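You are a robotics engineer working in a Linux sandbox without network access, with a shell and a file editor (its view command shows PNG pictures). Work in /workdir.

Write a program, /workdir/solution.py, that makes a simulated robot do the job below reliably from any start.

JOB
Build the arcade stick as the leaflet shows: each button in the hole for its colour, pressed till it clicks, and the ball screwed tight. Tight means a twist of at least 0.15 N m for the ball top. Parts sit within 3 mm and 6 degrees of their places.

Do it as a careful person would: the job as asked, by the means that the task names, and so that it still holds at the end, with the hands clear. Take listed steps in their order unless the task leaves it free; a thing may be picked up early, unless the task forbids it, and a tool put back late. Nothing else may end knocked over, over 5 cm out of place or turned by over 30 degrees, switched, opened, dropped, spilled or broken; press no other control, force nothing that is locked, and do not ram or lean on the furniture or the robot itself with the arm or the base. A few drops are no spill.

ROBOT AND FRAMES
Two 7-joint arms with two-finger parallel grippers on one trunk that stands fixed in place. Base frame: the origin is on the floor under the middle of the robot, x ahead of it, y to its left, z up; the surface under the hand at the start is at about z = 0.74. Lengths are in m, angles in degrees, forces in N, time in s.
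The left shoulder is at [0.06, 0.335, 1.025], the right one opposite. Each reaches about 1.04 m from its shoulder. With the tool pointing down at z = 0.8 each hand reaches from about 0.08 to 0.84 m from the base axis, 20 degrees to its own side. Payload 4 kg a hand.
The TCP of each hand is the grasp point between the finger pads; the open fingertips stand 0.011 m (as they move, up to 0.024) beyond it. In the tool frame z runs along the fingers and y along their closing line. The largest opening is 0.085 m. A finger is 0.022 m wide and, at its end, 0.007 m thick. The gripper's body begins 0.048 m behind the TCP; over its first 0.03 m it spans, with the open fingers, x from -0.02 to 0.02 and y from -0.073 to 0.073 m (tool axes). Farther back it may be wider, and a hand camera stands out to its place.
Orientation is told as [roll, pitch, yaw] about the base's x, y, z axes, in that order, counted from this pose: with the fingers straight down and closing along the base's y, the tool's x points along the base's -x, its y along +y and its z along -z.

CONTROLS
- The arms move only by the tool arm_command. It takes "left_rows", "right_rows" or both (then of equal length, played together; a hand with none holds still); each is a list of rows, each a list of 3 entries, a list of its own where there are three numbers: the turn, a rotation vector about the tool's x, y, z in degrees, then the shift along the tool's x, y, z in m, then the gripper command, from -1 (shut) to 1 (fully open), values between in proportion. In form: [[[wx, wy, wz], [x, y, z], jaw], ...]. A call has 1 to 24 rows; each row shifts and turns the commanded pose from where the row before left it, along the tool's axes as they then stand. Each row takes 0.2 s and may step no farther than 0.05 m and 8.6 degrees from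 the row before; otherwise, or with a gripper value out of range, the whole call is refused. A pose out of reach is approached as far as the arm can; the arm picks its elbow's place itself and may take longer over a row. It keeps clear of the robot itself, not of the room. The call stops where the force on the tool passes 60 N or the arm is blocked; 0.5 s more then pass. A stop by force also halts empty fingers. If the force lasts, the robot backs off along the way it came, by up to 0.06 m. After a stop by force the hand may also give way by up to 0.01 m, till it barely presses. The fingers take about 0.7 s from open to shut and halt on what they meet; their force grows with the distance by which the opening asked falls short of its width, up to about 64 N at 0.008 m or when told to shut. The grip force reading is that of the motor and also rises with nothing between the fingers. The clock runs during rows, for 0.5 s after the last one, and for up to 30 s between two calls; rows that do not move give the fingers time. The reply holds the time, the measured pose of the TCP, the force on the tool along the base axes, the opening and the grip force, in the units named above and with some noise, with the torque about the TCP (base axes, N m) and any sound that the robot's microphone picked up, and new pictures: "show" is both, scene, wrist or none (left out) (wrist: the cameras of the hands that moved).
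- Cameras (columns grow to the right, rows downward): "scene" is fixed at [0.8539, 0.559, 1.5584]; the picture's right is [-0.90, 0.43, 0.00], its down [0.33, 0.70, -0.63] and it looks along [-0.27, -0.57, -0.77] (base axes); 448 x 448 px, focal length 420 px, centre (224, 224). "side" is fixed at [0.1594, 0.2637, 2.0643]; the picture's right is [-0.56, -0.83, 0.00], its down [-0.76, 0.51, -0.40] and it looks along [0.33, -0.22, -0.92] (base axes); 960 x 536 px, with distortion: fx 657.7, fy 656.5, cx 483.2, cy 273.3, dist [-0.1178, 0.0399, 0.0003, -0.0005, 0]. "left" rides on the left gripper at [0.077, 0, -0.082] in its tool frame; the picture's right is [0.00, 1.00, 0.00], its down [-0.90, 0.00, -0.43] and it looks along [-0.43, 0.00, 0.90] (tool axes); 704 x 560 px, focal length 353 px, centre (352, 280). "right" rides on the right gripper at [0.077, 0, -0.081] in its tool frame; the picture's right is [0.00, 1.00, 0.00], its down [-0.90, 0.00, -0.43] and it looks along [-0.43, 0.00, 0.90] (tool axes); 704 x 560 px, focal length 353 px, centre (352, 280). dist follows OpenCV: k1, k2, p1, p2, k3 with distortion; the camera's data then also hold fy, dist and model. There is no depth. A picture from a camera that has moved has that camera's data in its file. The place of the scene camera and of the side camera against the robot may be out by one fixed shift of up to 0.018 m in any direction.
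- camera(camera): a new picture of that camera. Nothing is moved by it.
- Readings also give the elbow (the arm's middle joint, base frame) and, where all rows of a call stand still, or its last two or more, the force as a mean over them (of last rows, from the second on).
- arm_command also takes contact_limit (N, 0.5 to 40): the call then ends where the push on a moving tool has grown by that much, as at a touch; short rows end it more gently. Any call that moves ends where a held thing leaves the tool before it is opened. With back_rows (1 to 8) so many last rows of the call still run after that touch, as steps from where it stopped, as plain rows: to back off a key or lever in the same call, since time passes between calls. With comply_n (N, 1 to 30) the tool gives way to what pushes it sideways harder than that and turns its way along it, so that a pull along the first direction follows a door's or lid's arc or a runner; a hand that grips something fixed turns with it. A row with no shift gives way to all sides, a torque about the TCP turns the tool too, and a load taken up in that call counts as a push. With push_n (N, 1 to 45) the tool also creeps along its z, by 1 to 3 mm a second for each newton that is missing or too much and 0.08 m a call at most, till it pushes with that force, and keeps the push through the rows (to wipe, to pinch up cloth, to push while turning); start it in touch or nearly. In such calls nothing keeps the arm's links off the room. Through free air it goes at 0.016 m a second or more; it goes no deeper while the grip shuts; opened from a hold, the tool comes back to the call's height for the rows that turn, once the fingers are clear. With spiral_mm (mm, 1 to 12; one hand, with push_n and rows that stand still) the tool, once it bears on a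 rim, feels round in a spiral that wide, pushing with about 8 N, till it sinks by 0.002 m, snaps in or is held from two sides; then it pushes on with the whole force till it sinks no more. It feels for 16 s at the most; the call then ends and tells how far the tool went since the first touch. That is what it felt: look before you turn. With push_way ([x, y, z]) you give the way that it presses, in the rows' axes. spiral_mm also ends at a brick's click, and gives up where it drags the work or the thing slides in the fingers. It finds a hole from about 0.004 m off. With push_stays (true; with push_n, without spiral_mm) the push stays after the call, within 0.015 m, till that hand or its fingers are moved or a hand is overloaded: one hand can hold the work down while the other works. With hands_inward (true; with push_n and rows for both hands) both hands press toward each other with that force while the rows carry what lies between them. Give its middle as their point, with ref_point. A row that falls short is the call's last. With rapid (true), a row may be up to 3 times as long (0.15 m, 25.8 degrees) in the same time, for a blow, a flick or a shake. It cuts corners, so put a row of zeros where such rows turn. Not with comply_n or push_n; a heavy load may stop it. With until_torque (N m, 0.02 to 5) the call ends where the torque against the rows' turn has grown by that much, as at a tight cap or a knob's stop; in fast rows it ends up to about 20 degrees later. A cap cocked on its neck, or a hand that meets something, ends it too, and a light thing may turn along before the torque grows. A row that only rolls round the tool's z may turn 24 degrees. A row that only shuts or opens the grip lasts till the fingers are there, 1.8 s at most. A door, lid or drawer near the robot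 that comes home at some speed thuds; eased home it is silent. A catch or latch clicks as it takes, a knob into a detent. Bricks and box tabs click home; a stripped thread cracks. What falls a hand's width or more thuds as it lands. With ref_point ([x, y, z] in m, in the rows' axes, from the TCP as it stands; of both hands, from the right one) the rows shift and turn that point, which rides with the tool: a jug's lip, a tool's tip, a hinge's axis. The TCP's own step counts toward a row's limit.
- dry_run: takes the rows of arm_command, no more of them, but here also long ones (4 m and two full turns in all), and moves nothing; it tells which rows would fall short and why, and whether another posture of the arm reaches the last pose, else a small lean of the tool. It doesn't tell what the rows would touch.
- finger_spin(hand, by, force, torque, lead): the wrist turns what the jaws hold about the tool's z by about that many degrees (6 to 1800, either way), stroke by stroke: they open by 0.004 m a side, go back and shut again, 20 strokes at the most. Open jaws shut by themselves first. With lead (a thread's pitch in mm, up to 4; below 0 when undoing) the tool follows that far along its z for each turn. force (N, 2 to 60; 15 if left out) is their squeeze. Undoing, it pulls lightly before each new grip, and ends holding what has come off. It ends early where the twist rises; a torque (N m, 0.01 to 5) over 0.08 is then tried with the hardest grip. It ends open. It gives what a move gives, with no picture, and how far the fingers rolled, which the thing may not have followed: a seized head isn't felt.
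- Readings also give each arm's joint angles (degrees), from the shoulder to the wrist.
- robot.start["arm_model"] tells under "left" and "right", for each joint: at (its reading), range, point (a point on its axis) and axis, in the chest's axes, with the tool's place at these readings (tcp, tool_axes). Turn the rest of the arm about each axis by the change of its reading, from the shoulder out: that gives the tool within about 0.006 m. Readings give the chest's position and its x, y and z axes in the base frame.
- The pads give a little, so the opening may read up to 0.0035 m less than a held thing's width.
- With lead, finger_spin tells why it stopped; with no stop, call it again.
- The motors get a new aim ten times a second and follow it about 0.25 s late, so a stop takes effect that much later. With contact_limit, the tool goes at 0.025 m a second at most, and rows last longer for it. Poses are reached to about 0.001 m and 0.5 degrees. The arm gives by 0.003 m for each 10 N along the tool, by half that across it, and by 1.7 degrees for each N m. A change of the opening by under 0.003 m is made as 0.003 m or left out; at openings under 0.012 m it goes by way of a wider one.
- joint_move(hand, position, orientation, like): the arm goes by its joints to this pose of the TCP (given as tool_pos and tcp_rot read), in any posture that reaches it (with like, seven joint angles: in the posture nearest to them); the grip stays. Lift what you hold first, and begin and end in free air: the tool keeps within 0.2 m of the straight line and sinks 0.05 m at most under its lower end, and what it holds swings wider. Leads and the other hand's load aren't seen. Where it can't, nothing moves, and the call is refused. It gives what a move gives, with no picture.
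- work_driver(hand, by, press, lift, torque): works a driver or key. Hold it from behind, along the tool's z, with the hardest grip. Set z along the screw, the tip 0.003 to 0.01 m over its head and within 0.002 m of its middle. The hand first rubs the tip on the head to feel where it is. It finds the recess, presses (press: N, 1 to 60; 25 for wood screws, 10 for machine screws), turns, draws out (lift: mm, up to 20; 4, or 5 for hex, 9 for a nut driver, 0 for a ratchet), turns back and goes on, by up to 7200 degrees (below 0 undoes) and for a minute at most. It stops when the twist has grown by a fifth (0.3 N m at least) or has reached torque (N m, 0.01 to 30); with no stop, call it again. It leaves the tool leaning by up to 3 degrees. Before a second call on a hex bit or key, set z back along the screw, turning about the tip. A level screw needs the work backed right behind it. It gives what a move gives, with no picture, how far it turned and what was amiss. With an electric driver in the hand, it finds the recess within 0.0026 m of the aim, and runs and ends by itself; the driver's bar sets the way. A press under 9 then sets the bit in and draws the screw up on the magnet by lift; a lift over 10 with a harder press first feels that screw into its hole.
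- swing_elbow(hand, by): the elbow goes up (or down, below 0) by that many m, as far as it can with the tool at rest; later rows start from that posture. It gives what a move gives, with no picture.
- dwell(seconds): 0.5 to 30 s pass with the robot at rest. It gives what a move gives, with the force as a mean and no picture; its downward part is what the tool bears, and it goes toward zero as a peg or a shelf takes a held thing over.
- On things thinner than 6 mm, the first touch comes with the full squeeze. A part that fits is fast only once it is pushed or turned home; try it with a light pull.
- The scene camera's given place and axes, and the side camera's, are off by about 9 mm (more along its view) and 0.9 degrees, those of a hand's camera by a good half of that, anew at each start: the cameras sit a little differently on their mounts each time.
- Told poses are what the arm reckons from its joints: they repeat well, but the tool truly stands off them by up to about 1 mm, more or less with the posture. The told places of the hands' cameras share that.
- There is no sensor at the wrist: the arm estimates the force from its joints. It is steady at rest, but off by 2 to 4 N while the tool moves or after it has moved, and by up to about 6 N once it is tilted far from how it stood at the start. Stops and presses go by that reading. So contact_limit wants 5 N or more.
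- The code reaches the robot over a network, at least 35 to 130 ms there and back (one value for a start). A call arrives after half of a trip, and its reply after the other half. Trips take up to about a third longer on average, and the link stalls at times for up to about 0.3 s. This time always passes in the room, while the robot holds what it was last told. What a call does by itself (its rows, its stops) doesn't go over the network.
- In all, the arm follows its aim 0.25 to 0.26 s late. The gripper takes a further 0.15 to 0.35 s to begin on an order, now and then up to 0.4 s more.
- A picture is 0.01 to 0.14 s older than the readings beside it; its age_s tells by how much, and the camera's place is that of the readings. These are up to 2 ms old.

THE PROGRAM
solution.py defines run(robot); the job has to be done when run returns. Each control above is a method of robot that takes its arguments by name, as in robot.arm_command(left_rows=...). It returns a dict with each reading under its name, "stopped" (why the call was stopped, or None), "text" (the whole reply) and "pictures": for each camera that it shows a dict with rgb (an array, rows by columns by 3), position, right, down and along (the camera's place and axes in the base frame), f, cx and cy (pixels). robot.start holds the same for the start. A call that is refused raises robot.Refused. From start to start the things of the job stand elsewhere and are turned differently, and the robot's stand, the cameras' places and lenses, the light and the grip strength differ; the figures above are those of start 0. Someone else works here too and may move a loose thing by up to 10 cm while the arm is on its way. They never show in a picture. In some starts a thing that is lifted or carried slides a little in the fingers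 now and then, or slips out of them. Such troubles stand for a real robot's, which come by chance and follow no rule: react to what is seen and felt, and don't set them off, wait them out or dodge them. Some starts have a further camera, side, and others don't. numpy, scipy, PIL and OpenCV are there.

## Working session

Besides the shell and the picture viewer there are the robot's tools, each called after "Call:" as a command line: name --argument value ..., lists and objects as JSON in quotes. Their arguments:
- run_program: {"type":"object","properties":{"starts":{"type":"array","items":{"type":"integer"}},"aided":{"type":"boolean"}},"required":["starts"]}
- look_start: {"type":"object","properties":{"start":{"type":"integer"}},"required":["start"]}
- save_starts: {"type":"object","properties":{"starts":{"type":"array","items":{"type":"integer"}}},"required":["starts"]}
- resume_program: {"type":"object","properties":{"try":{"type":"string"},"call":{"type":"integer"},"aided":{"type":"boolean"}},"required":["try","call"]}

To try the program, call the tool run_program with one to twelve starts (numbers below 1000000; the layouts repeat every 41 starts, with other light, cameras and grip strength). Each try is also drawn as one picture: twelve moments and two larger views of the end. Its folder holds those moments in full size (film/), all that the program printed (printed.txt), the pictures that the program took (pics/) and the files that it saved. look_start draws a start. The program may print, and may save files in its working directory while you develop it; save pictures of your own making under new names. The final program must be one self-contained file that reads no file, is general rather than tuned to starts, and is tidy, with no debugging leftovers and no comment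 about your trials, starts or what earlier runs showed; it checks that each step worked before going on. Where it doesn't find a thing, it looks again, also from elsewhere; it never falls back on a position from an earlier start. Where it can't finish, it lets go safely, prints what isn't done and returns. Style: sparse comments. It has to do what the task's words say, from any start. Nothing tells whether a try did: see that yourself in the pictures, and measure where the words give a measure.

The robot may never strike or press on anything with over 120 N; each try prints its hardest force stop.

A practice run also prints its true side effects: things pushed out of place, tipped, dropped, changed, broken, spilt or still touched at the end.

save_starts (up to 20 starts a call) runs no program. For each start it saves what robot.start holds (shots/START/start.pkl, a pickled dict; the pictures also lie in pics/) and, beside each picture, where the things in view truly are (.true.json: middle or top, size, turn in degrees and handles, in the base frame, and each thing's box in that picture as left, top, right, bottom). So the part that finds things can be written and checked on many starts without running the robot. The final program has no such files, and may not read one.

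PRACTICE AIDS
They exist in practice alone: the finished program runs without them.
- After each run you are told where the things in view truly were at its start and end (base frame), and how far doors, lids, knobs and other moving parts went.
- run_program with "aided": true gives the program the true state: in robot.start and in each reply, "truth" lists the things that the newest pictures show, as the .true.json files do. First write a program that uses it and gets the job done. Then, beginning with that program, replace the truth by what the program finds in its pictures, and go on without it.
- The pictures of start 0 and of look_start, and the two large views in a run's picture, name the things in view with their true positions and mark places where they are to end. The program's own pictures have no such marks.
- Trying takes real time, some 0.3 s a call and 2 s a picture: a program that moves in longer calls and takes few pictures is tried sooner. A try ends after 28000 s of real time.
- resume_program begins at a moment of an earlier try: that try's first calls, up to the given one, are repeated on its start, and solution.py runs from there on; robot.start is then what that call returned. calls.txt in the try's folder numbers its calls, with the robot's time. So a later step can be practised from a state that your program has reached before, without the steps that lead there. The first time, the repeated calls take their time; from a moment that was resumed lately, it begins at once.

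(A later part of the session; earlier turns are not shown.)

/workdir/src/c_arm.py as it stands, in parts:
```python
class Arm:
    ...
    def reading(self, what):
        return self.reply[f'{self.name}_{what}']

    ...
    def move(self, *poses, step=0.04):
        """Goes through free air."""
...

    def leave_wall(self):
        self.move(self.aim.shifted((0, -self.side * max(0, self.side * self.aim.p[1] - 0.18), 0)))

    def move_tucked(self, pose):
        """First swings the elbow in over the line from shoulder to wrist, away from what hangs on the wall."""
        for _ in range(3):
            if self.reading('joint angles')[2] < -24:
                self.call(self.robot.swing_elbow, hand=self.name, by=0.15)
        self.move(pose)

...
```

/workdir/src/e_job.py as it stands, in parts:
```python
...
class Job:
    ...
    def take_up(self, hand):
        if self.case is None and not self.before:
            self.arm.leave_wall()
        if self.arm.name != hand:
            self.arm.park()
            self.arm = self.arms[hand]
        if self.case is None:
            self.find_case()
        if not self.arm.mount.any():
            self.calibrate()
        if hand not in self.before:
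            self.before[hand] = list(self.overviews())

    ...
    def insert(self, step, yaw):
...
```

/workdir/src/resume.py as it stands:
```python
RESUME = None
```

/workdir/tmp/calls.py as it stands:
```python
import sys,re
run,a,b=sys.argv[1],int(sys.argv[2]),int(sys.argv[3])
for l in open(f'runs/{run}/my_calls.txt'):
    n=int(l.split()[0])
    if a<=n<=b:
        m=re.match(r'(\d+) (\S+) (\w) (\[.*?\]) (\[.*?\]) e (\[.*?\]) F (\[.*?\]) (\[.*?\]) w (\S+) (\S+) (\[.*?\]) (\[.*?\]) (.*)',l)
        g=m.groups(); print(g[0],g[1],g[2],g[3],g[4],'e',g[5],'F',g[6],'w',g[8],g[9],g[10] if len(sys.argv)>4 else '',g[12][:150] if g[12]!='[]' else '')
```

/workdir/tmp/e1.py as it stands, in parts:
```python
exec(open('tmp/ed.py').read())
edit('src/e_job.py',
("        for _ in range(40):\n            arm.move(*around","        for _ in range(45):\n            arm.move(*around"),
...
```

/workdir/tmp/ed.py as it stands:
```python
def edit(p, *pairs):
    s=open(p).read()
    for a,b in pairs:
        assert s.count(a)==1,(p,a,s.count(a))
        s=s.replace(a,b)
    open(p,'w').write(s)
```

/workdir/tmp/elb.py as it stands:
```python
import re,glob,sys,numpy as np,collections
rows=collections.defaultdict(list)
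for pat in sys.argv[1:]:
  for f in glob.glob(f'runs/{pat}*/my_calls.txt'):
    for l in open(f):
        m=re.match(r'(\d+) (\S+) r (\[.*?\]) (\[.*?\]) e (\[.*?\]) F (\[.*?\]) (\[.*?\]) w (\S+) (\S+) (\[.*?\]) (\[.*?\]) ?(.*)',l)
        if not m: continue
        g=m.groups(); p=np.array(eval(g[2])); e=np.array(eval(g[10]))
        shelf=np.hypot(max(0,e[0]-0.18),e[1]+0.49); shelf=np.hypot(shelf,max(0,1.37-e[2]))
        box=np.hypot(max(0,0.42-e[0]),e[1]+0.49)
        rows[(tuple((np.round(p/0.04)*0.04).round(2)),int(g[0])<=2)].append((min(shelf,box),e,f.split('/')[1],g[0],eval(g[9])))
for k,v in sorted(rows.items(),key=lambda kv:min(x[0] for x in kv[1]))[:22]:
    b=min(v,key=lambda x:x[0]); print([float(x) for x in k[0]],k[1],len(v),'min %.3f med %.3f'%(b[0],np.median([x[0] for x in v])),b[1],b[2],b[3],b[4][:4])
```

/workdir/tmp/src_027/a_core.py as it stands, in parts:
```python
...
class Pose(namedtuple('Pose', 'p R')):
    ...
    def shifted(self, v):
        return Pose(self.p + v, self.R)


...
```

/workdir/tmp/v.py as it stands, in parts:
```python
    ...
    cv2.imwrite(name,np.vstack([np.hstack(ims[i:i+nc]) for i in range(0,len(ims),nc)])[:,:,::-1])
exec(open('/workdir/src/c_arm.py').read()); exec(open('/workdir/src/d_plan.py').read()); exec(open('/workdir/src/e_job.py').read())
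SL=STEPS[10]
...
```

```bash
cd /workdir && python - <<'E'
import sys; sys.path.insert(0,'tmp')
from ed import edit
edit('src/e_job.py',
("""        if self.case is None and not self.before:
            self.arm.leave_wall()
""",""))
edit('src/c_arm.py',
('''    def leave_wall(self):
        self.move(self.aim.shifted((0, -self.side * max(0, self.side * self.aim.p[1] - 0.18), 0)))

''',''),
('''        for _ in range(3):
            if self.reading('joint angles')[2] < -24:
''','''        if self.reading('joint angles')[2] < -60 and self.side * self.aim.p[1] > 0.19:
            self.move(self.aim.shifted((0, 0.18 * self.side - self.aim.p[1], 0)))
        for _ in range(3):
            if self.reading('joint angles')[2] < -24:
'''))
E
cat >> src/dev.py <<'E'


E
echo "RESUME = {'seed':2,'redrop':0,'only':[2,12]}" > src/resume.py; ./build.sh; cat src/b_view.py
```

```text
1570 solution.py
class View:
    """A picture with its camera. The mount is the error of the camera's told pose."""

    def __init__(self, picture, tool, width, mount):
        self.rgb = np.asarray(picture['rgb'], np.float32)
        self.shape = self.rgb.shape[:2]
        self.f = picture['f']
        self.centre = np.array([picture['cx'], picture['cy']]) - 0.5
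        u, _, v = np.linalg.svd(np.column_stack([picture[k] for k in ('right', 'down', 'along')]))
        self.told = Pose(np.array(picture['position'], float), u @ v)
        self.tool, self.width = tool, width
        self.remount(mount)

    def remount(self, mount):
        self.camera = self.told.nudged(mount)
        return self

    def project(self, X):
        q = self.camera.local(X)
        return q[..., :2] / np.maximum(q[..., 2:], 1e-3) * self.f + self.centre

    def on_level(self, uv, z):
        q = (np.asarray(uv, float) - self.centre) / self.f
        ray = np.concatenate([q, np.ones(q.shape[:-1] + (1,))], -1) @ self.camera.R.T
        return self.camera.p + ray * (z - self.camera.p[2]) / np.minimum(ray[..., 2:], -0.05)

    def pixels(self, uv):
        at = np.clip(uv.round(), 0, (self.shape[1] - 1, self.shape[0] - 1)).astype(int)
        return at[..., 1], at[..., 0]

    def cover(self, mask, points, grow=3):
        if self.camera.local(points)[:, 2].min() > 0.01:
            hull = cv2.convexHull(self.project(points).round().astype(np.int32))
            cv2.fillConvexPoly(mask, hull, 1)
            cv2.polylines(mask, [hull], True, 1, 2 * grow)

    def hidden(self, parts=(), fingers=True):
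        """Mask of the picture's rim, the gripper and the given parts (kind, pose)."""
        mask = np.pad(np.zeros(np.subtract(self.shape, 8), np.uint8), 4, constant_values=1)
        if fingers:
            for box in finger_boxes(self.width):
                for side in (1, -1):
                    self.cover(mask, self.tool.at(grid(*box) * (1, side, 1)))
            mask[int(self.project(self.tool.at([0, 0, -0.035]))[1]):] = 1
        for kind, pose in parts:
            self.cover(mask, pose.at(kind.rims))
        return mask

    @cached_property
    def hsv(self):
        return cv2.cvtColor(cv2.GaussianBlur(self.rgb, (0, 0), 1) / 255, cv2.COLOR_RGB2HSV)

    def coloured(self, colour):
        hue, saturation, value = self.hsv.transpose(2, 0, 1)
        if colour in HUES:
            low, high = HUES[colour]
            return ((hue - low) % 360 < high - low) & (saturation > 0.42)
        around = cv2.medianBlur((value * 255).astype(np.uint8), 101) / 255
        if colour == 'white':
            return (saturation < 0.42) & (value > 0.5 * around)
        return (value < 0.75 * around) & (saturation * value < 0.12)

    @cached_property
    def edginess(self):
        """How much each pixel looks like an edge, then like a dark line, for eight directions across it."""
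        image = cv2.GaussianBlur(np.log(self.rgb + 25), (0, 0), 1.1)
        gx, gy = (cv2.Sobel(image, cv2.CV_32F, k, 1 - k, scale=1 / 8) for k in (1, 0))
        xx, xy, yy = (cv2.Sobel(image.mean(2), cv2.CV_32F, k, 2 - k, scale=1 / 4) for k in (2, 1, 0))
        ways = ring(16)[:8].astype(np.float32)
        slope = np.stack([np.sqrt(((gx * c + gy * s) ** 2).mean(2)) for c, s, _ in ways])
        bend = np.stack([xx * c * c + 2 * xy * c * s + yy * s * s for c, s, _ in ways])
        answer = np.maximum(np.concatenate([slope - 1.5 * np.roll(slope, 4, 0), bend]), 0)
        return np.sqrt(np.minimum(answer / 0.09, 1))

    @cached_property
    def clutter(self):
        return cv2.GaussianBlur(self.edginess[:8].max(0) ** 4, (0, 0), 2)

    def clutter_at(self, points):
        return self.clutter[self.pixels(self.project(points))]

    def normals(self, pose, marks):
        X, along, across, _ = marks
        uv = self.project(pose.at(X))
        tangent = self.project(pose.at(X + 1e-4 * along)) - uv
        n = unit(tangent[:, ::-1] * (1, -1) + 1e-12)
        side = ((self.project(pose.at(X + 1e-4 * across)) - uv) * n).sum(1, keepdims=True)
        return uv, np.where(side < 0, -n, n)

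    def match(self, pose, marks, reach, hidden):
        """Searches across each mark for its edge. Gives marks, edges, normals and how many were sought."""
        uv, n = self.normals(pose, marks)
        seen = hidden[self.pixels(uv)] == 0
        X, kind, uv, n = marks[0][seen], marks[3][seen], uv[seen], n[seen]
        t = np.arange(-reach - 3, reach + 3.01, 0.5)
        at = (uv[:, None] + t[:, None] * n[:, None]).transpose(2, 0, 1)[::-1]
        rgb = np.stack([map_coordinates(self.rgb[..., k], at, order=1, mode='nearest') for k in range(3)], -1)
        grey = rgb.mean(2)
        slope = gaussian_filter1d(rgb, 1.6, axis=1, order=1) * 5
        answers = (slope.mean(2),
                   gaussian_filter1d(grey, 1.8, axis=1, order=2) * 12,
                   gaussian_filter1d(rgb[..., 2] - rgb[..., 0], 3.0, axis=1, order=2) * 30,
                   np.sqrt((slope ** 2).mean(2)))
        answer = np.choose(kind[:, None], answers) / (grey.mean(1, keepdims=True) + 25)
        peak = (answer[:, 1:-1] >= answer[:, :-2]) & (answer[:, 1:-1] >= answer[:, 2:]) & (answer[:, 1:-1] > 0.05)
        nearness = np.exp(-(t[1:-1] / reach) ** 2) * (abs(t[1:-1]) <= reach)
        score = np.sqrt(np.maximum(answer[:, 1:-1], 0)) * peak * nearness
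        i, k = score.argmax(1) + 1, np.arange(len(X))
        a, b, c = answer[k, i - 1], answer[k, i], answer[k, i + 1]
        offset = t[i] + 0.25 * np.clip((a - c) / np.minimum(a - 2 * b + c, -1e-9), -1, 1)
        found = score.max(1) > 0
        return X[found], (uv + offset[:, None] * n)[found], n[found], len(X)

    def misfit(self, pose, match):
        X, edge, n, _ = match
        return ((self.project(pose.at(X)) - edge) * n).sum(1)


def fit(sights, pose, marks_at, sigma, reaches):
    """Fits a thing's marks to the sights (view, hidden). Gives its pose and the share of marks that agree."""
    def residuals(x):
        return np.concatenate([view.misfit(pose.nudged(x), match) for (view, _), match in zip(sights, matches)])

    x = np.zeros(6)
    for reach in reaches:
        at = pose.nudged(x)
        matches = [view.match(at, marks_at(view, at), reach, hidden) for view, hidden in sights]
        x = solve(residuals, x, sigma, reach / 4)
    return pose.nudged(x), (abs(residuals(x)) < 0.8).sum() / max(sum(match[3] for match in matches), 40)


# Marks are points on a thing's edges: place, direction, the lighter or outer side, kind of edge.
def circle_marks(centre, radius, kind, n=48):
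    u = ring(n)
    return centre + radius * u, np.cross(UP, u), u, np.full(n, kind)


def line_marks(a, b, across, kind, step):
    a, b = np.array(a, float), np.array(b, float)
    n = max(2, round(norm(b - a) / step))
    X = a + (np.arange(n)[:, None] + 0.5) / n * (b - a)
    return X, np.tile(unit(b - a), (n, 1)), np.tile(across, (n, 1)), np.full(n, kind)


def joined(groups):
    return [np.concatenate(column) for column in zip(*groups)]


def panel_marks(filled=()):
    groups = [circle_marks(HOLES[j], r - 0.00005, STEP) for j, r in enumerate(HOLE_RADII) if j not in filled]
    groups.append(circle_marks(SHAFT, 0.0328, DARK_LINE, 72))
    for corners, side, kind in ((PLATE, -1, STEP), (BAND, 1, STEP), (BAND + (0, 0.00503, 0), 1, ORANGE_LINE)):
        for a, b in zip(corners, corners[1:]):
            groups.append(line_marks(a, b, side * np.cross(UP, unit(b - a)), kind, 0.003))
    return joined(groups)


def finger_marks(width):
    """The outline of both pads in the tool frame; their rounded corners are left out."""
    y, z = width / 2 + 0.0006, tip_reach(width)
    lines = np.array((((0.0108, y + 0.002, z - 0.0031), (0.0108, y + 0.006, z - 0.0031), (0, 0, 1)),
                      ((-0.005, y, z + 0.0011), (0.005, y, z + 0.0011), (0, -1, 0)),
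                      ((-0.0117, y, z - 0.011), (-0.0117, y, z - 0.033), (0, -1, 0))))
    return joined(line_marks(a, b, side, STEP, norm(b - a) / 10)
                  for a, b, side in np.vstack([lines, lines * (1, -1, 1)]))


def part_marks(kind, pose, eye, floor=-1.0):
    """The outline and lines of a part as they are seen from the eye, above the floor's height."""
    eye = pose.local(eye)
    if kind is BALL:
        radius, toward = kind.width / 2, unit(eye)
        a = unit(np.cross(toward, (0.3, 1, 0.2)))
        u = ring(96)[:, :2] @ np.array([a, np.cross(toward, a)])
        s = radius / norm(eye)
        X = radius * (s * toward + math.sqrt(1 - s * s) * u)
        return X, np.cross(toward, u), u, np.full(len(X), ANY_EDGE)
    groups = [circle_marks(height * UP, radius, edge) for radius, height, edge in kind.lines]
    for radius, bottom, top, below, above in kind.stack:
        for height, rounding, end in ((bottom, below, -1), (top, above, 1)):
            X, along, u, edge = circle_marks((height - end * rounding) * UP, radius - rounding, ANY_EDGE,
                                             round(radius * 4000))
            out = unit(np.cross(along, eye - X))
            out *= np.sign((out * u).sum(1, keepdims=True))
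            keep = out[:, 2] * end > 0
            groups.append([column[keep] for column in (X + rounding * out, along, u, edge)])
        graze = math.degrees(math.acos(min(1.0, radius / max(norm(eye[:2]), 1e-6))))
        for side in (-1, 1) if top - bottom > 0.005 and graze > 30 else ():
            u = attitude(heading(eye) + side * graze)[:, 0]
            groups.append(line_marks(radius * u + (bottom + below) * UP, radius * u + (top - above) * UP,
                                     u, ANY_EDGE, 0.0012))
    marks = joined(groups)
    X = marks[0]
    path = X[:, None] + np.geomspace(0.002, 0.045, 24)[:, None] * unit(eye - X)[:, None]
    reach, height = np.hypot(path[..., 0], path[..., 1]), path[..., 2]
    seen = pose.at(X)[:, 2] > floor
    for radius, bottom, top, below, above in kind.stack if kind is not WASHER else ():
        seen &= ~((reach < radius - 0.0003) & (height > bottom + below / 2) & (height < top - above / 2)).any(1)
    return [column[seen] for column in marks]


def fit_part(sights, kind, pose, sigma, reaches, floor=-1.0):
    return fit(sights, pose, lambda view, at: part_marks(kind, at, view.camera.p, floor), sigma, reaches)


def fit_case(view, case, filled, hidden):
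    marks = panel_marks(filled)
    return fit([(view, hidden)], case, lambda *_: marks, spread((10, 10, 1), (0.2, 0.2, 3)), (8, 4, 2, 2))


def search_case(view):
    """Slides the panel's edges over a top view of the picture, at every yaw."""
    step, half = 0.0025, 72
    xs, ys = np.arange(0.2, 1.1, step), np.arange(-0.45, 0.55, step)
    uv = view.project(grid(xs, ys, [PANEL_Z])).reshape(len(xs), len(ys), 2).astype(np.float32)
    top = cv2.remap(cv2.GaussianBlur(np.log(view.rgb.mean(2) + 25), (0, 0), 1), uv, None, cv2.INTER_LINEAR)
    slope = np.dstack(np.gradient(cv2.GaussianBlur(top, (0, 0), 1.2)))
    slope /= np.linalg.norm(slope, axis=2, keepdims=True) + 0.04
    slope[view.hidden()[view.pixels(uv)] > 0] = 0
    X, _, across, kind = panel_marks()
    best = (-1, None)
    for yaw in range(0, 360, 3):
        R = attitude(yaw)
        cells = ((X @ R.T)[kind == STEP, :2] / step).round().astype(int) + half
        template = np.zeros((2 * half + 1, 2 * half + 1, 2), np.float32)
        template[cells[:, 0], cells[:, 1]] = (across @ R.T)[kind == STEP, :2]
        _, score, _, (j, i) = cv2.minMaxLoc(cv2.matchTemplate(slope, template, cv2.TM_CCORR))
        if score > best[0]:
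            best = score, Pose(np.array([xs[i + half], ys[j + half], PANEL_Z]), R)
    return best[1]


def levelled(case):
    return Pose(np.append(case.p[:2], PANEL_Z), attitude(heading(case.R[:, 0])))


def calibrate(views, case, filled, parts):
    """Finds the camera's mount and the case from several pictures of the panel."""
    panel = panel_marks(filled)
    # Unknowns: the mount, the case, and how the arm truly stands off in each view.
    sigma = np.concatenate([spread((5, 5, 5), (1, 1, 1)), spread((20, 20, 0.1), (0.02, 0.02, 5))]
                           + [spread((0.1, 0.1, 0.1), (0.02, 0.02, 0.02))] * len(views))
    x = np.zeros(len(sigma))

    def cases(x):
        return [(view.remount(x[:6]), case.nudged(x[6:12]).nudged(off))
                for view, off in zip(views, x[12:].reshape(-1, 6))]

    def residuals(x):
        return np.concatenate([view.misfit(pose, match) for (view, pose), match in zip(cases(x), matches)])

    for reach in (14, 9, 5, 3, 2):
        matches = [view.match(pose, panel, reach, view.hidden(parts)) for view, pose in cases(x)]
        x = solve(residuals, x, sigma, reach / 4)
    DEV['calib'] = x  #DEV
    share = (abs(residuals(x)) < 0.8).sum() / max(sum(match[3] for match in matches), 1)
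    return x[:6], levelled(case.nudged(x[6:12])), share


def finger_offset(views):
    """Where the camera sees the fingers, against their told place in the tool frame."""
    stack = np.stack([view.rgb for view in views])
    lighter = np.argsort(stack.mean(3), 0)[len(views) // 2:, ..., None]
    view = copy.copy(views[0])
    view.rgb = np.take_along_axis(stack, lighter, 0).mean(0)
    pads = finger_marks(view.width)
    seen, share = fit([(view, view.hidden(fingers=False))], view.tool, lambda *_: pads,
                      spread((2, 2, 1), (0.2, 0.2, 0.3)), (12, 8, 4, 2))
    DEV['fingers'] = share  #DEV
    return view.tool.local(seen.p) if share > 0.6 else np.zeros(3)


def over(case, point, margin=0.0):
    return (abs(case.local(point)[:2]) < CASE_HALF + margin).all()


def floor_under(case, point):
    """The height under which the panel hides a part at this point."""
    return case.p[2] if over(case, point) else -1.0


def outline_scores(view, kind, pose, shifts, floor=-1.0):
    """How well the part's edges fit the picture after each of these shifts (pixels)."""
    marks = part_marks(kind, pose, view.camera.p, floor)
    uv, n = view.normals(pose, marks)
    direction = (np.arctan2(n[:, 1], n[:, 0]) * 8 / math.pi).round().astype(int) % 8 + 8 * (marks[3] == DARK_LINE)
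    return view.edginess[(direction, *view.pixels(uv + np.asarray(shifts)[:, None]))].sum(1) / max(len(uv), 40)


def rests(kind, tumbled):
    """The ways in which a part may lie: its turn and the level of its lowest point."""
    ways = [(0, TRAY_Z + (0.012 if kind is WASHER else 0))]
    if tumbled:
        ways += [(angle, level) for angle in kind.leans for level in (TABLE_Z + 0.002, PANEL_Z)]
        ways += [(angle, PANEL_Z + kind.seat) for angle in ((0, 33, 62) if kind in BUTTONS else (0,))]
    return [(attitude(yaw, angle), level) for angle, level in ways for yaw in range(0, 360, 20 if angle % 180 else 360)]


def bears(case, point, level):
    """Whether a part at about this point can reach down to that level: the table, the panel or into a hole."""
    if level < PANEL_Z - 0.03:
        return not over(case, point, -0.005)
    if level < PANEL_Z:
        return np.linalg.norm((HOLES - case.local(point))[:, :2], axis=1).min() < 0.022
    return over(case, point, 0.01)


def guesses(view, hidden, kind, colour, case, around=None):
    """For each patch of the picture the pose whose outline fits best, the best first. The part is taken to stand
    in a tray, or to lie in any way around the given point."""
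    tint = view.coloured(colour) & (hidden == 0)
    pixels = grid(np.arange(0, view.shape[1], 2), np.arange(0, view.shape[0], 2))
    pixels = pixels[cv2.blur(tint.astype(np.float32), (41, 41))[view.pixels(pixels)] > 0.05]
    if around is not None:
        pixels = pixels[np.linalg.norm(view.on_level(pixels, around[2]) - around, axis=1) < 0.022]
    patches, ways, found = (pixels // 32) @ (100, 1), rests(kind, around is not None), []
    for patch in np.unique(patches):
        members = pixels[patches == patch]
        middle = members.mean(0)
        for R, level in ways:
            pose = Pose(view.on_level(middle, level + kind.depth(R)), R)
            if not bears(case, pose.p, level):
                continue
            skin = view.project(pose.at(0.6 * kind.rims[::3])) - middle
            places = members[tint[view.pixels(members[:, None] + skin)].mean(1) > (0.5 if colour in HUES else 0.7)]
            if len(places) and (around is not None or (abs(pose.p[:2] - (0.65, 0)) < (0.3, 0.58)).all()):
                scores = outline_scores(view, kind, pose, places - middle, case.p[2] if level > PANEL_Z - 0.03 else -1)
                found.append((scores.max(), Pose(view.on_level(places[scores.argmax()], pose.p[2]), R)))
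    return [pose for score, pose in sorted(found, key=lambda guess: -guess[0]) if score > 0.3]


def likeness(sights, kind, pose, sigma, reaches, floor=-1.0):
    """Fits a part to the sights. Gives its pose and a score, which nears 2 for a sharp and whole outline."""
    pose, share = fit_part(sights, kind, pose, sigma, reaches, floor)
    return pose, share + np.mean([outline_scores(view, kind, pose, [(0, 0)], floor)[0] for view, _ in sights])


LEAST = {'white': 0.85, 'black': 1.3, **dict.fromkeys(HUES, 0.95)}
Found = namedtuple('Found', 'kind colour pose score')


def spot(view, hidden, kind, colour, case):
    """All standing parts of this kind and colour in one picture."""
    sigma = spread((3, 3, 0.05), (0.05,) * 3)
    tried, found = [], []
    for guess in guesses(view, hidden, kind, colour, case):
        if len(tried) < 6 and all(norm(view.project(guess.p) - place) > 28 for place in tried):
            tried.append(view.project(guess.p))
            found.append(Found(kind, colour, *likeness([(view, hidden)], kind, guess, sigma, (3, 2),
                                                       floor_under(case, guess.p))))
    return [part for part in found if part.score > LEAST[colour]]


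def changes(view, before):
    """Where the picture differs from an earlier one from about the same pose, soft shadows aside."""
    pixels = grid(*map(np.arange, view.shape))[:, ::-1]
    source = before.project(view.on_level(pixels, TABLE_Z + 0.02)).reshape(*view.shape, 2).astype(np.float32)
    aligned = cv2.remap(before.rgb, source, None, cv2.INTER_LINEAR, borderMode=cv2.BORDER_REPLICATE)
    old, new = (cv2.GaussianBlur(np.log(rgb + 25), (0, 0), 1.3) for rgb in (aligned, view.rgb))
    old += cv2.medianBlur(np.clip((new - old) * 100 + 128, 0, 255).astype(np.uint8), 81) / 100 - 1.28
    return np.maximum(new - cv2.dilate(old, None), cv2.erode(old, None) - new).max(2) > 0.08


def newcomers(view, hidden, before, colour, case):
    """The places at which something of this colour has turned up, the clearest first."""
    fresh = changes(view, before) & view.coloured(colour) & (hidden == 0)
    amount = cv2.GaussianBlur(fresh.astype(np.float32), (0, 0), 7)
    rows, columns = np.nonzero((amount > 0.2) & (amount == cv2.dilate(amount, np.ones((21, 21)))))
    weight = (amount * cv2.GaussianBlur(view.clutter, (0, 0), 8))[rows, columns]
    DEV['weights'] = np.sort(weight)[::-1]  #DEV
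    peaks = np.column_stack([columns, rows])[np.argsort(-weight)[:4]]
    places = [high if over(case, high) else low
              for high, low in zip(view.on_level(peaks, PANEL_Z + 0.01), view.on_level(peaks, TABLE_Z + 0.013))]
    return [place for place in places if 0.26 < place[0] < 0.92 and -0.52 < place[1] < 0.75]


def examine(sights, kind, colour, case, point):
    """The poses that fit a part lying in any way near the point: none, one, or two where its ends are alike."""
    fits = [likeness(sights, kind, guess, spread((4, 4, 4), (10, 10, 0.05)), (10, 6, 3, 2), floor_under(case, guess.p))
            for view, hidden in sights for guess in guesses(view, hidden, kind, colour, case, point)[:6]]
    DEV['fits'] = fits  #DEV
    pose, score = max(fits, key=lambda fit: fit[1], default=(None, 0))
    if score < LEAST[colour]:
        return []
    poses = [pose] + [pose.then(Pose(UP * (kind.top - kind.foot), attitude(0, 180)))] * (kind is SLEEVE)
    pose = max(poses, key=lambda pose: pose.R[2, 2])
    if kind not in (BALL, WASHER) and abs(pose.R[2, 2]) < 0.97:
        return poses
    level = Pose(pose.p, attitude(0, 180 if kind in BUTTONS and pose.R[2, 2] < 0 else 0))
    return [fit_part(sights, kind, level, spread((3, 3, 3), (0.05,) * 3), (5, 3, 2), floor_under(case, pose.p))[0]]
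```

Call:
run_program --starts '[25,5,12]'

```text
start 25: the program ran to its end; ended at 358 s after 230 calls; force stops 0; side effects: none; picture: runs/030_start25/film.png
truly, at the start (base frame, m): arcade stick middle [0.7, 0.106, 0.785], turned -98.0 degrees; shaft sleeve middle [0.695, 0.455, 0.757], turned 90.0 degrees; dust washer middle [0.695, 0.395, 0.757], turned 90.0 degrees; arcade button middle [0.651, -0.257, 0.758], turned -171.0 degrees; arcade button middle [0.635, -0.116, 0.758], turned 123.0 degrees; arcade button middle [0.74, -0.106, 0.758], turned -70.0 degrees; arcade button middle [0.748, -0.242, 0.758], turned 18.0 degrees; arcade button middle [0.6, -0.255, 0.758], turned 90.0 degrees; arcade button middle [0.665, -0.19, 0.758], turned 90.0 degrees; arcade button middle [0.6, -0.173, 0.758], turned 88.0 degrees; arcade button middle [0.73, -0.19, 0.758], turned 90.0 degrees; small arcade button middle [0.615, 0.458, 0.758], turned 90.0 degrees; small arcade button middle [0.615, 0.402, 0.758], turned 90.0 degrees; ball top middle [0.727, 0.316, 0.761], turned -40.0 degrees; bottom letter boxes door middle [0.597, -0.506, 1.07], turned to 0.0 degrees (shut 0.0, open 105.0); lever parts tray middle [0.655, 0.4, 0.75], turned -90.0 degrees
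truly, at the end (base frame, m): arcade stick middle [0.7, 0.106, 0.785], turned -98.0 degrees; shaft sleeve middle [0.695, 0.455, 0.757], turned 90.0 degrees; dust washer middle [0.695, 0.395, 0.757], turned 90.0 degrees; arcade button middle [0.705, 0.109, 0.791], turned -143.0 degrees; arcade button middle [0.635, -0.116, 0.758], turned 123.0 degrees; arcade button middle [0.74, -0.106, 0.758], turned -70.0 degrees; arcade button middle [0.748, -0.242, 0.758], turned 18.0 degrees; arcade button middle [0.6, -0.255, 0.758], turned 90.0 degrees; arcade button middle [0.665, -0.19, 0.758], turned 90.0 degrees; arcade button middle [0.6, -0.173, 0.758], turned 88.0 degrees; arcade button middle [0.73, -0.19, 0.758], turned 90.0 degrees; small arcade button middle [0.615, 0.458, 0.758], turned 90.0 degrees; small arcade button middle [0.615, 0.402, 0.758], turned 90.0 degrees; ball top middle [0.701, 0.195, 0.838], turned -50.0 degrees; bottom letter boxes door middle [0.597, -0.506, 1.07], turned to 0.0 degrees (shut 0.0, open 105.0); network plug middle [0.616, -0.338, 0.746], turned 90.0 degrees
truly, parts that move: bottom letter boxes door turns from 0 (shut) to 105 (open) degrees: 0 at the start, 0 to 0 on the way, 0 at the end
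The red ball top: it is no longer where it was.

start 5: the program ran to its end; ended at 334 s after 218 calls; force stops 0; side effects: none; picture: runs/030_start5/film.png
truly, at the start (base frame, m): arcade stick middle [0.676, 0.102, 0.785], turned -87.0 degrees; shaft sleeve middle [0.665, 0.458, 0.757], turned 94.0 degrees; dust washer middle [0.669, 0.398, 0.757], turned 94.0 degrees; arcade button middle [0.684, -0.214, 0.758], turned 86.0 degrees; arcade button middle [0.6, -0.125, 0.758], turned 90.0 degrees; arcade button middle [0.734, -0.107, 0.758], turned -42.0 degrees; arcade button middle [0.66, -0.275, 0.758], turned 149.0 degrees; arcade button middle [0.619, -0.179, 0.758], turned 131.0 degrees; arcade button middle [0.745, -0.243, 0.758], turned -88.0 degrees; arcade button middle [0.665, -0.125, 0.758], turned 90.0 degrees; arcade button middle [0.73, -0.19, 0.758], turned 90.0 degrees; small arcade button middle [0.585, 0.455, 0.758], turned 94.0 degrees; small arcade button middle [0.61, 0.411, 0.758], turned 94.0 degrees; ball top middle [0.625, 0.315, 0.761], turned 38.0 degrees; bottom letter boxes door middle [0.597, -0.506, 1.07], turned to 0.0 degrees (shut 0.0, open 105.0); lever parts tray middle [0.628, 0.4, 0.75], turned -86.0 degrees
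truly, at the end (base frame, m): arcade stick middle [0.676, 0.103, 0.785], turned -87.0 degrees; shaft sleeve middle [0.665, 0.458, 0.757], turned 94.0 degrees; dust washer middle [0.669, 0.398, 0.757], turned 94.0 degrees; arcade button middle [0.684, -0.214, 0.758], turned 86.0 degrees; arcade button middle [0.6, -0.125, 0.758], turned 90.0 degrees; arcade button middle [0.734, -0.107, 0.758], turned -42.0 degrees; arcade button middle [0.66, -0.275, 0.758], turned 149.0 degrees; arcade button middle [0.619, -0.179, 0.758], turned 131.0 degrees; arcade button middle [0.745, -0.243, 0.758], turned -88.0 degrees; arcade button middle [0.68, 0.107, 0.791], turned 106.0 degrees; arcade button middle [0.73, -0.19, 0.758], turned 90.0 degrees; small arcade button middle [0.585, 0.455, 0.758], turned 94.0 degrees; small arcade button middle [0.61, 0.411, 0.758], turned 94.0 degrees; ball top middle [0.659, 0.19, 0.838], turned 33.0 degrees; bottom letter boxes door middle [0.597, -0.506, 1.07], turned to 0.0 degrees (shut 0.0, open 105.0); network plug middle [0.616, -0.338, 0.746], turned 90.0 degrees
truly, parts that move: bottom letter boxes door turns from 0 (shut) to 105 (open) degrees: 0 at the start, 0 to 0 on the way, 0 at the end

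start 12: the program ran to its end; ended at 488 s after 358 calls; force stops 0; side effects: none; picture: runs/030_start12/film.png
truly, at the start (base frame, m): arcade stick middle [0.763, 0.122, 0.785], turned -95.0 degrees; shaft sleeve middle [0.745, 0.455, 0.757], turned 90.0 degrees; dust washer middle [0.745, 0.395, 0.757], turned 90.0 degrees; arcade button middle [0.715, -0.255, 0.758], turned 90.0 degrees; arcade button middle [0.668, -0.127, 0.758], turned 88.0 degrees; arcade button middle [0.767, -0.246, 0.758], turned -36.0 degrees; arcade button middle [0.65, -0.19, 0.758], turned 90.0 degrees; arcade button middle [0.65, -0.255, 0.758], turned 90.0 degrees; arcade button middle [0.715, -0.19, 0.758], turned 90.0 degrees; arcade button middle [0.715, -0.125, 0.758], turned 90.0 degrees; arcade button middle [0.802, -0.134, 0.758], turned -20.0 degrees; small arcade button middle [0.665, 0.458, 0.758], turned 90.0 degrees; small arcade button middle [0.665, 0.402, 0.758], turned 90.0 degrees; ball top middle [0.663, 0.319, 0.76], turned -31.0 degrees; bottom letter boxes door middle [0.647, -0.506, 1.07], turned to 0.0 degrees (shut 0.0, open 105.0); network plug middle [0.666, -0.338, 0.746], turned 90.0 degrees
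truly, at the end (base frame, m): arcade stick middle [0.762, 0.122, 0.785], turned -95.0 degrees; shaft sleeve middle [0.745, 0.455, 0.757], turned 90.0 degrees; dust washer middle [0.745, 0.395, 0.757], turned 90.0 degrees; arcade button middle [0.715, -0.255, 0.758], turned 90.0 degrees; arcade button middle [0.668, -0.127, 0.758], turned 88.0 degrees; arcade button middle [0.767, -0.246, 0.758], turned -36.0 degrees; arcade button middle [0.65, -0.19, 0.758], turned 90.0 degrees; arcade button middle [0.65, -0.255, 0.758], turned 90.0 degrees; arcade button middle [0.715, -0.19, 0.758], turned 90.0 degrees; arcade button middle [0.715, -0.125, 0.758], turned 90.0 degrees; arcade button middle [0.802, -0.134, 0.758], turned -20.0 degrees; small arcade button middle [0.665, 0.458, 0.758], turned 90.0 degrees; small arcade button middle [0.665, 0.402, 0.758], turned 90.0 degrees; ball top middle [0.758, 0.211, 0.838], turned -75.0 degrees; bottom letter boxes door middle [0.647, -0.506, 1.07], turned to 0.0 degrees (shut 0.0, open 105.0); network plug middle [0.666, -0.338, 0.746], turned 90.0 degrees
truly, parts that move: bottom letter boxes door turns from 0 (shut) to 105 (open) degrees: 0 at the start, 0 to 0 on the way, 0 at the end
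The blue button in hole 1: the right arm fell short.
The blue button in hole 1: the right arm fell short.
The blue button in hole 1: the right arm fell short.
The blue button in hole 1: the right arm fell short.
The blue button in hole 1: the right arm fell short.
The blue button in hole 1: the right arm fell short.
The blue button in hole 1: the right arm was stopped: stopped in row 1 (right hand): the arm was blocked (upper arm on something outside); the commanded pose is now the measured one.
The blue button in hole 1: it was not found within reach.
The blue button in hole 1: it was not found within reach.
```

```bash
cd /workdir && python tmp/elb.py 030 | head -8; grep -c . runs/030*/my_calls.txt; grep -l leant runs/030*/my_calls.txt; python tmp/calls.py 030_start5 0 8 x | cut -c1-200; for r in runs/030*; do echo $r; grep "stroke " $r/my_log.txt | awk '{s+=$3; printf "%s%d ", ($2=="True"?"":"*"), $3} END {print "=" s}'; done
```

```text
[0.4, -0.2, 1.04] False 24 min 0.097 med 0.153 [ 0.1751 -0.393   1.4251] 030_start12 150 [-24.9, 18.8, -62.1, 98.1]
[0.4, -0.16, 1.04] False 2 min 0.102 med 0.133 [ 0.1849 -0.3881  1.4229] 030_start12 151 [-21.3, 19.8, -61.6, 97.1]
[0.48, -0.36, 1.0] False 6 min 0.111 med 0.124 [ 0.193  -0.3793  1.421 ] 030_start12 138 [-18.0, 20.0, -21.9, 88.7]
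[0.48, -0.36, 1.04] False 12 min 0.112 med 0.132 [ 0.191  -0.3781  1.4221] 030_start12 93 [-17.8, 19.7, -21.6, 88.8]
[0.48, -0.2, 1.08] True 2 min 0.120 med 0.135 [ 0.279  -0.4229  1.372 ] 030_start5 1 [-20.6, 35.3, -73.6, 79.1]
[0.48, -0.28, 1.08] True 2 min 0.131 med 0.131 [ 0.1799 -0.3589  1.427 ] 030_start25 1 [-10.7, 17.4, -26.9, 84.6]
[0.48, -0.28, 1.08] False 1 min 0.131 med 0.131 [ 0.1799 -0.3589  1.427 ] 030_start25 3 [-10.7, 17.4, -27.0, 84.6]
[0.44, -0.24, 1.04] False 13 min 0.132 med 0.134 [ 0.1621 -0.358   1.432 ] 030_start12 140 [-11.7, 15.0, -27.9, 96.0]
runs/030_start12/my_calls.txt:298
runs/030_start25/my_calls.txt:194
runs/030_start5/my_calls.txt:185
runs/030_start12/my_calls.txt
1 1.2 r [0.478, -0.1803, 1.0637] [-0.2, 0.0, -0.1] e [ 0.3 -0.3 -0.2] F [0.4, 0.6, -0.6] w 0.0851 0.1 [-20.6, 35.3, -73.6, 79.1, 33.8, 89.7, 130.1] 
2 3.4 r [0.4775, -0.1804, 1.0636] [-0.1, -0.1, 0.0] e [-0.2 -0.4 -0.3] F [0.5, 0.0, 0.1] w 0.0851 0.1 [-3.0, 21.9, -33.8, 79.9, 12.2, 81.8, 149.3] ['right hand out of reach, approached as far as the a
3 4.9 r [0.4776, -0.1804, 1.0637] [-0.1, 0.0, 0.0] e [-0.1 -0.4 -0.2] F [-1.8, 0.4, 0.8] w 0.0851 0.1 [10.0, 19.3, -13.9, 80.4, 4.7, 80.9, 156.1] ['right hand out of reach, approached as far as the ar
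4 7.0 r [0.6041, 0.0273, 1.0392] [5.6, -8.1, -2.3] e [ 0.35  0.61 -0.59] F [-0.3, 0.6, -1.5] w 0.0851 0.1 [28.0, 43.2, -14.0, 45.6, 10.5, 82.1, 140.0] 
5 8.0 r [0.6038, 0.0262, 1.0391] [5.7, -8.2, -2.4] e [ 0.05 -0.49 -0.69] F [0.1, 1.1, -0.7] w 0.0851 0.1 [27.9, 43.0, -14.1, 46.2, 10.5, 81.7, 140.0] 
7 10.1 r [0.6283, 0.1143, 0.9858] [5.1, -13.8, 17.6] e [0.18 0.07 0.03] F [-0.7, 0.5, 1.6] w 0.0851 0.0 [33.3, 52.2, -15.3, 38.7, 13.3, 75.4, 155.2] 
8 11.1 r [0.628, 0.1139, 0.9857] [5.2, -13.8, 17.4] e [-0.12 -0.33 -0.07] F [0.9, 0.3, 0.8] w 0.0851 0.1 [33.2, 52.1, -15.3, 39.1, 13.2, 75.1, 155.1] 
runs/030_start12
105 105 105 105 105 105 104 105 104 105 104 104 104 *78 *4 *5 *6 *6 *4 =1470.61
runs/030_start25
104 104 104 104 104 104 105 104 105 104 104 104 104 *77 *3 *5 *3 *4 *4 =1461.2
runs/030_start5
105 105 104 105 105 105 105 105 105 105 105 105 104 *74 *1 *9 *6 *10 *5 =1472.9
```

```bash
cd /workdir && python tmp/calls.py 030_start12 30 62 x | cut -c1-250; grep "fell\|reach\|leant" runs/030_start12/my_calls.txt | grep -v "row 1'" | cut -c1-60,150-500 | head
```

```text
30 35.8 r [0.4096, -0.1996, 1.0203] [-0.1, 0.0, 0.5] e [-0.08  0.11  0.13] F [0.4, -1.8, 1.3] w 0.0851 0.1 [-1.4, 12.6, -26.7, 98.7, 6.0, 70.2, 153.7] ['right hand out of reach, approached as far as the arm can: row 1']
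31 37.9 r [0.4466, 0.0467, 1.016] [2.8, -1.5, 25.6] e [  5.95 -28.97  -4.1 ] F [0.4, -40.8, -3.1] w 0.0851 0.5 [25.6, 35.1, -32.8, 68.7, 16.6, 78.5, 149.7] ['right hand out of reach, approached as far as the arm can: row 7 (row 7: the arm would meet 
32 38.7 r [0.4464, 0.0472, 1.0159] [3.7, -2.0, 25.7] e [  5.73 -28.53  -4.21] F [-0.4, -40.4, -1.9] w 0.0851 0.2 [24.8, 34.7, -33.2, 69.6, 16.2, 77.2, 150.1] ['right hand out of reach, approached as far as the arm can: row 1 (row 1: the arm would mee
33 39.6 r [0.4464, 0.0472, 1.016] [3.7, -2.0, 25.7] e [0.  0.  0.1] F [-0.4, -40.4, -2.0] w 0.0851 0.2 [24.8, 34.7, -33.2, 69.6, 16.2, 77.2, 150.1] ['right hand out of reach, approached as far as the arm can: row 1']
34 40.6 r [0.4464, 0.0472, 1.016] [3.7, -2.0, 25.7] e [0.  0.  0.1] F [-0.3, -40.3, -2.0] w 0.0851 0.5 [24.8, 34.6, -33.2, 69.6, 16.2, 77.2, 150.1] ['right hand out of reach, approached as far as the arm can: row 1']
35 41.5 r [0.4464, 0.0472, 1.016] [3.7, -2.0, 25.7] e [0.  0.  0.1] F [-0.4, -40.4, -2.0] w 0.0851 1.0 [24.8, 34.6, -33.2, 69.6, 16.2, 77.2, 150.1] ['right hand out of reach, approached as far as the arm can: row 1']
36 44.2 r [0.6792, -0.2048, 1.0407] [-2.3, -5.2, -9.8] e [-6.69 17.21 22.61] F [0.3, -1.1, 0.2] w 0.0851 0.0 [6.7, 46.4, -20.7, 39.8, 19.5, 92.1, 150.5] 
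37 45.4 r [0.6851, -0.2207, 1.0189] [1.6, -5.0, -10.3] e [-0.84  1.35  0.71] F [-0.8, -0.4, 0.7] w 0.0851 0.0 [1.8, 45.8, -22.5, 45.5, 16.9, 85.8, 152.0] 
38 46.4 r [0.6853, -0.2211, 1.0188] [1.6, -5.0, -10.4] e [-0.64  0.95  0.61] F [0.1, -0.6, 1.3] w 0.0851 0.2 [1.8, 45.8, -22.5, 45.4, 16.9, 85.9, 152.1] 
40 48.0 r [0.5674, -0.2957, 1.0202] [0.7, -2.1, -17.3] e [-1.28  0.52  0.79] F [0.4, -0.8, 0.3] w 0.0851 0.2 [-10.6, 29.0, -24.1, 75.5, 12.2, 75.7, 149.4] 
41 49.5 r [0.5681, -0.2955, 1.0199] [0.5, -1.9, -17.2] e [-0.58  0.72  0.49] F [-0.4, -0.4, 0.9] w 0.0851 0.0 [1.2, 27.3, -4.3, 75.6, 2.3, 75.2, 157.3] ['right hand out of reach, approached as far as the arm can: row 1']
42 50.8 r [0.4898, -0.3451, 1.0206] [0.0, -0.2, -21.9] e [-0.75  0.71  0.54] F [0.8, -0.8, 0.5] w 0.0851 0.1 [-4.7, 18.1, -3.6, 89.5, 1.3, 72.3, 159.0] 
43 51.8 r [0.4896, -0.3451, 1.0206] [-0.2, -0.1, -21.9] e [-0.95  0.71  0.54] F [0.5, -0.1, 0.6] w 0.0851 0.0 [-4.7, 18.1, -3.5, 89.4, 1.3, 72.5, 159.0] 
45 53.4 r [0.4411, -0.2574, 1.0205] [-0.2, -0.1, -8.4] e [-0.83  0.64  0.36] F [0.7, -1.5, 2.4] w 0.0851 0.0 [2.7, 13.0, -10.1, 96.7, 2.7, 70.4, 158.2] 
46 54.5 r [0.4092, -0.1993, 1.0209] [-0.2, -0.1, 0.3] e [-0.51  0.39  0.89] F [0.6, 0.0, 0.9] w 0.0851 0.1 [8.4, 11.4, -14.7, 99.0, 3.3, 70.0, 156.3] 
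47 55.5 r [0.4097, -0.1993, 1.0208] [-0.1, 0.0, 0.3] e [-0.01  0.39  0.79] F [0.6, -0.5, 0.5] w 0.0851 0.0 [8.3, 11.5, -14.7, 98.9, 3.2, 70.1, 156.5] 
49 57.8 r [0.4463, 0.0456, 1.0161] [2.9, -1.4, 25.3] e [  5.69 -30.15  -3.97] F [-1.2, -37.9, -3.0] w 0.0851 0.6 [31.5, 32.9, -20.6, 69.2, 9.1, 77.3, 154.8] ['right hand out of reach, approached as far as the arm can: row 7 (row 7: the arm would meet
50 58.6 r [0.4459, 0.0457, 1.0163] [3.5, -1.7, 25.4] e [  5.3  -30.    -3.81] F [-1.2, -38.2, -3.3] w 0.0851 0.2 [31.0, 32.5, -20.8, 69.9, 8.7, 76.5, 155.1] ['right hand out of reach, approached as far as the arm can: row 1 (row 1: the arm would meet
51 61.1 r [0.6797, -0.2051, 1.0392] [-2.0, -5.3, -10.0] e [-6.27 16.86 21.07] F [0.0, -0.6, 0.2] w 0.0851 0.1 [10.0, 45.3, -9.7, 40.6, 11.0, 90.7, 153.8] 
52 62.1 r [0.6852, -0.2211, 1.0187] [1.5, -4.5, -9.9] e [-0.74  0.91  0.52] F [0.4, 0.0, 0.4] w 0.0851 0.2 [5.7, 45.0, -11.5, 45.0, 8.6, 85.8, 156.4] 
53 63.1 r [0.6852, -0.2208, 1.019] [1.5, -4.6, -9.9] e [-0.74  1.21  0.82] F [0.0, 0.2, 0.6] w 0.0851 0.0 [5.7, 45.0, -11.5, 44.9, 8.6, 85.8, 156.4] 
55 64.8 r [0.5685, -0.2956, 1.0202] [0.8, -2.1, -17.1] e [-0.16  0.5   0.75] F [0.1, -1.1, 0.4] w 0.0851 0.0 [-2.4, 27.5, -9.9, 75.7, 4.8, 75.0, 155.4] 
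56 66.0 r [0.4907, -0.3461, 1.0205] [0.2, -0.3, -21.7] e [ 0.12 -0.36  0.44] F [1.1, -0.4, 1.2] w 0.0851 0.1 [-9.1, 18.3, -9.2, 89.4, 3.0, 72.1, 157.7] 
57 67.0 r [0.4902, -0.3452, 1.0209] [0.0, -0.2, -21.6] e [-0.37  0.54  0.84] F [0.8, -0.4, 1.4] w 0.0851 0.0 [-8.9, 18.4, -9.2, 89.4, 3.1, 72.3, 157.6] 
59 68.7 r [0.4422, -0.2577, 1.021] [-0.3, 0.1, -8.5] e [0.18 0.39 0.86] F [0.7, -0.6, 2.0] w 0.0851 0.1 [-1.6, 13.6, -15.5, 96.2, 4.1, 70.8, 156.6] 
60 69.7 r [0.4091, -0.1992, 1.0204] [-0.3, 0.1, 0.5] e [-0.57  0.54  0.37] F [-0.2, -1.2, 0.7] w 0.0851 0.1 [4.1, 11.9, -20.1, 98.8, 4.6, 70.2, 155.2] 
61 70.8 r [0.4093, -0.1996, 1.0202] [-0.1, 0.2, 0.4] e [-0.37  0.14  0.17] F [0.7, -1.6, 0.7] w 0.0851 0.0 [3.9, 12.0, -20.1, 98.8, 4.4, 70.2, 155.3] 
31 37.9 r [0.4466, 0.0467, 1.016] [2.8, -1.5, 25.6] e [  5.9, 68.7, 16.6, 78.5, 149.7] [0.2781, -0.2329, 1.371] ['right hand out of reach, approached as far as the arm can: row 7 (row 7: the arm would meet the other arm; short by 0.011 m and 1.0 degrees)']
32 38.7 r [0.4464, 0.0472, 1.0159] [3.7, -2.0, 25.7] e [  5..2, 69.6, 16.2, 77.2, 150.1] [0.277, -0.237, 1.3729] ['right hand out of reach, approached as far as the arm can: row 1 (row 1: the arm would meet the other arm; short by 0.03 m and 3.0 degrees)']
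49 57.8 r [0.4463, 0.0456, 1.0161] [2.9, -1.4, 25.3] e [  5..6, 69.2, 9.1, 77.3, 154.8] [0.2559, -0.2171, 1.379] ['right hand out of reach, approached as far as the arm can: row 7 (row 7: the arm would meet the other arm; short by 0.014 m and 1.0 degrees)']
50 58.6 r [0.4459, 0.0457, 1.0163] [3.5, -1.7, 25.4] e [  5..8, 69.9, 8.7, 76.5, 155.1] [0.255, -0.22, 1.381] ['right hand out of reach, approached as far as the arm can: row 1 (row 1: the arm would meet the other arm; short by 0.031 m and 4.0 degrees)']
63 73.0 r [0.4469, 0.0453, 1.016] [2.8, -1.5, 25.5] e [  6.2, 69.1, 13.4, 77.8, 152.0] [0.268, -0.2258, 1.3761] ['right hand out of reach, approached as far as the arm can: row 7 (row 7: the arm would meet the other arm; short by 0.012 m and 1.0 degrees)']
64 73.8 r [0.4464, 0.0458, 1.0164] [3.5, -1.9, 25.5] e [  5., 69.7, 13.0, 76.9, 152.2] [0.2671, -0.2289, 1.3771] ['right hand out of reach, approached as far as the arm can: row 1 (row 1: the arm would meet the other arm; short by 0.031 m and 3.0 degrees)']
83 93.8 r [0.4468, 0.047, 1.016] [3.4, -1.9, 25.6] e [  6.15 69.4, 16.5, 77.6, 149.8] [0.2781, -0.2361, 1.372] ['right hand out of reach, approached as far as the arm can: row 7 (row 7: the arm would meet the other arm; short by 0.011 m and 1.0 degrees)']
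84 94.7 r [0.4471, 0.0475, 1.0161] [3.8, -2.2, 25.6] e [  6.4, 69.7, 16.3, 77.1, 149.9] [0.2779, -0.2369, 1.3728] ['right hand out of reach, approached as far as the arm can: row 1 (row 1: the arm would meet the other arm; short by 0.03 m and 4.0 degrees)']
106 117.5 r [0.4466, 0.0475, 1.0154] [2.8, -1.7, 25.9] e [  38.6, 68.6, 20.5, 79.1, 147.3] [0.2899, -0.2399, 1.3659] ['right hand out of reach, approached as far as the arm can: row 7 (row 7: the arm would meet the other arm; short by 0.01 m and 1.0 degrees)']
107 118.3 r [0.4461, 0.0476, 1.0155] [3.6, -2.1, 26.1] e [  9.1, 69.6, 20.0, 77.9, 147.7] [0.289, -0.2439, 1.3682] ['right hand out of reach, approached as far as the arm can: row 1 (row 1: the arm would meet the other arm; short by 0.029 m and 3.0 degrees)']
```

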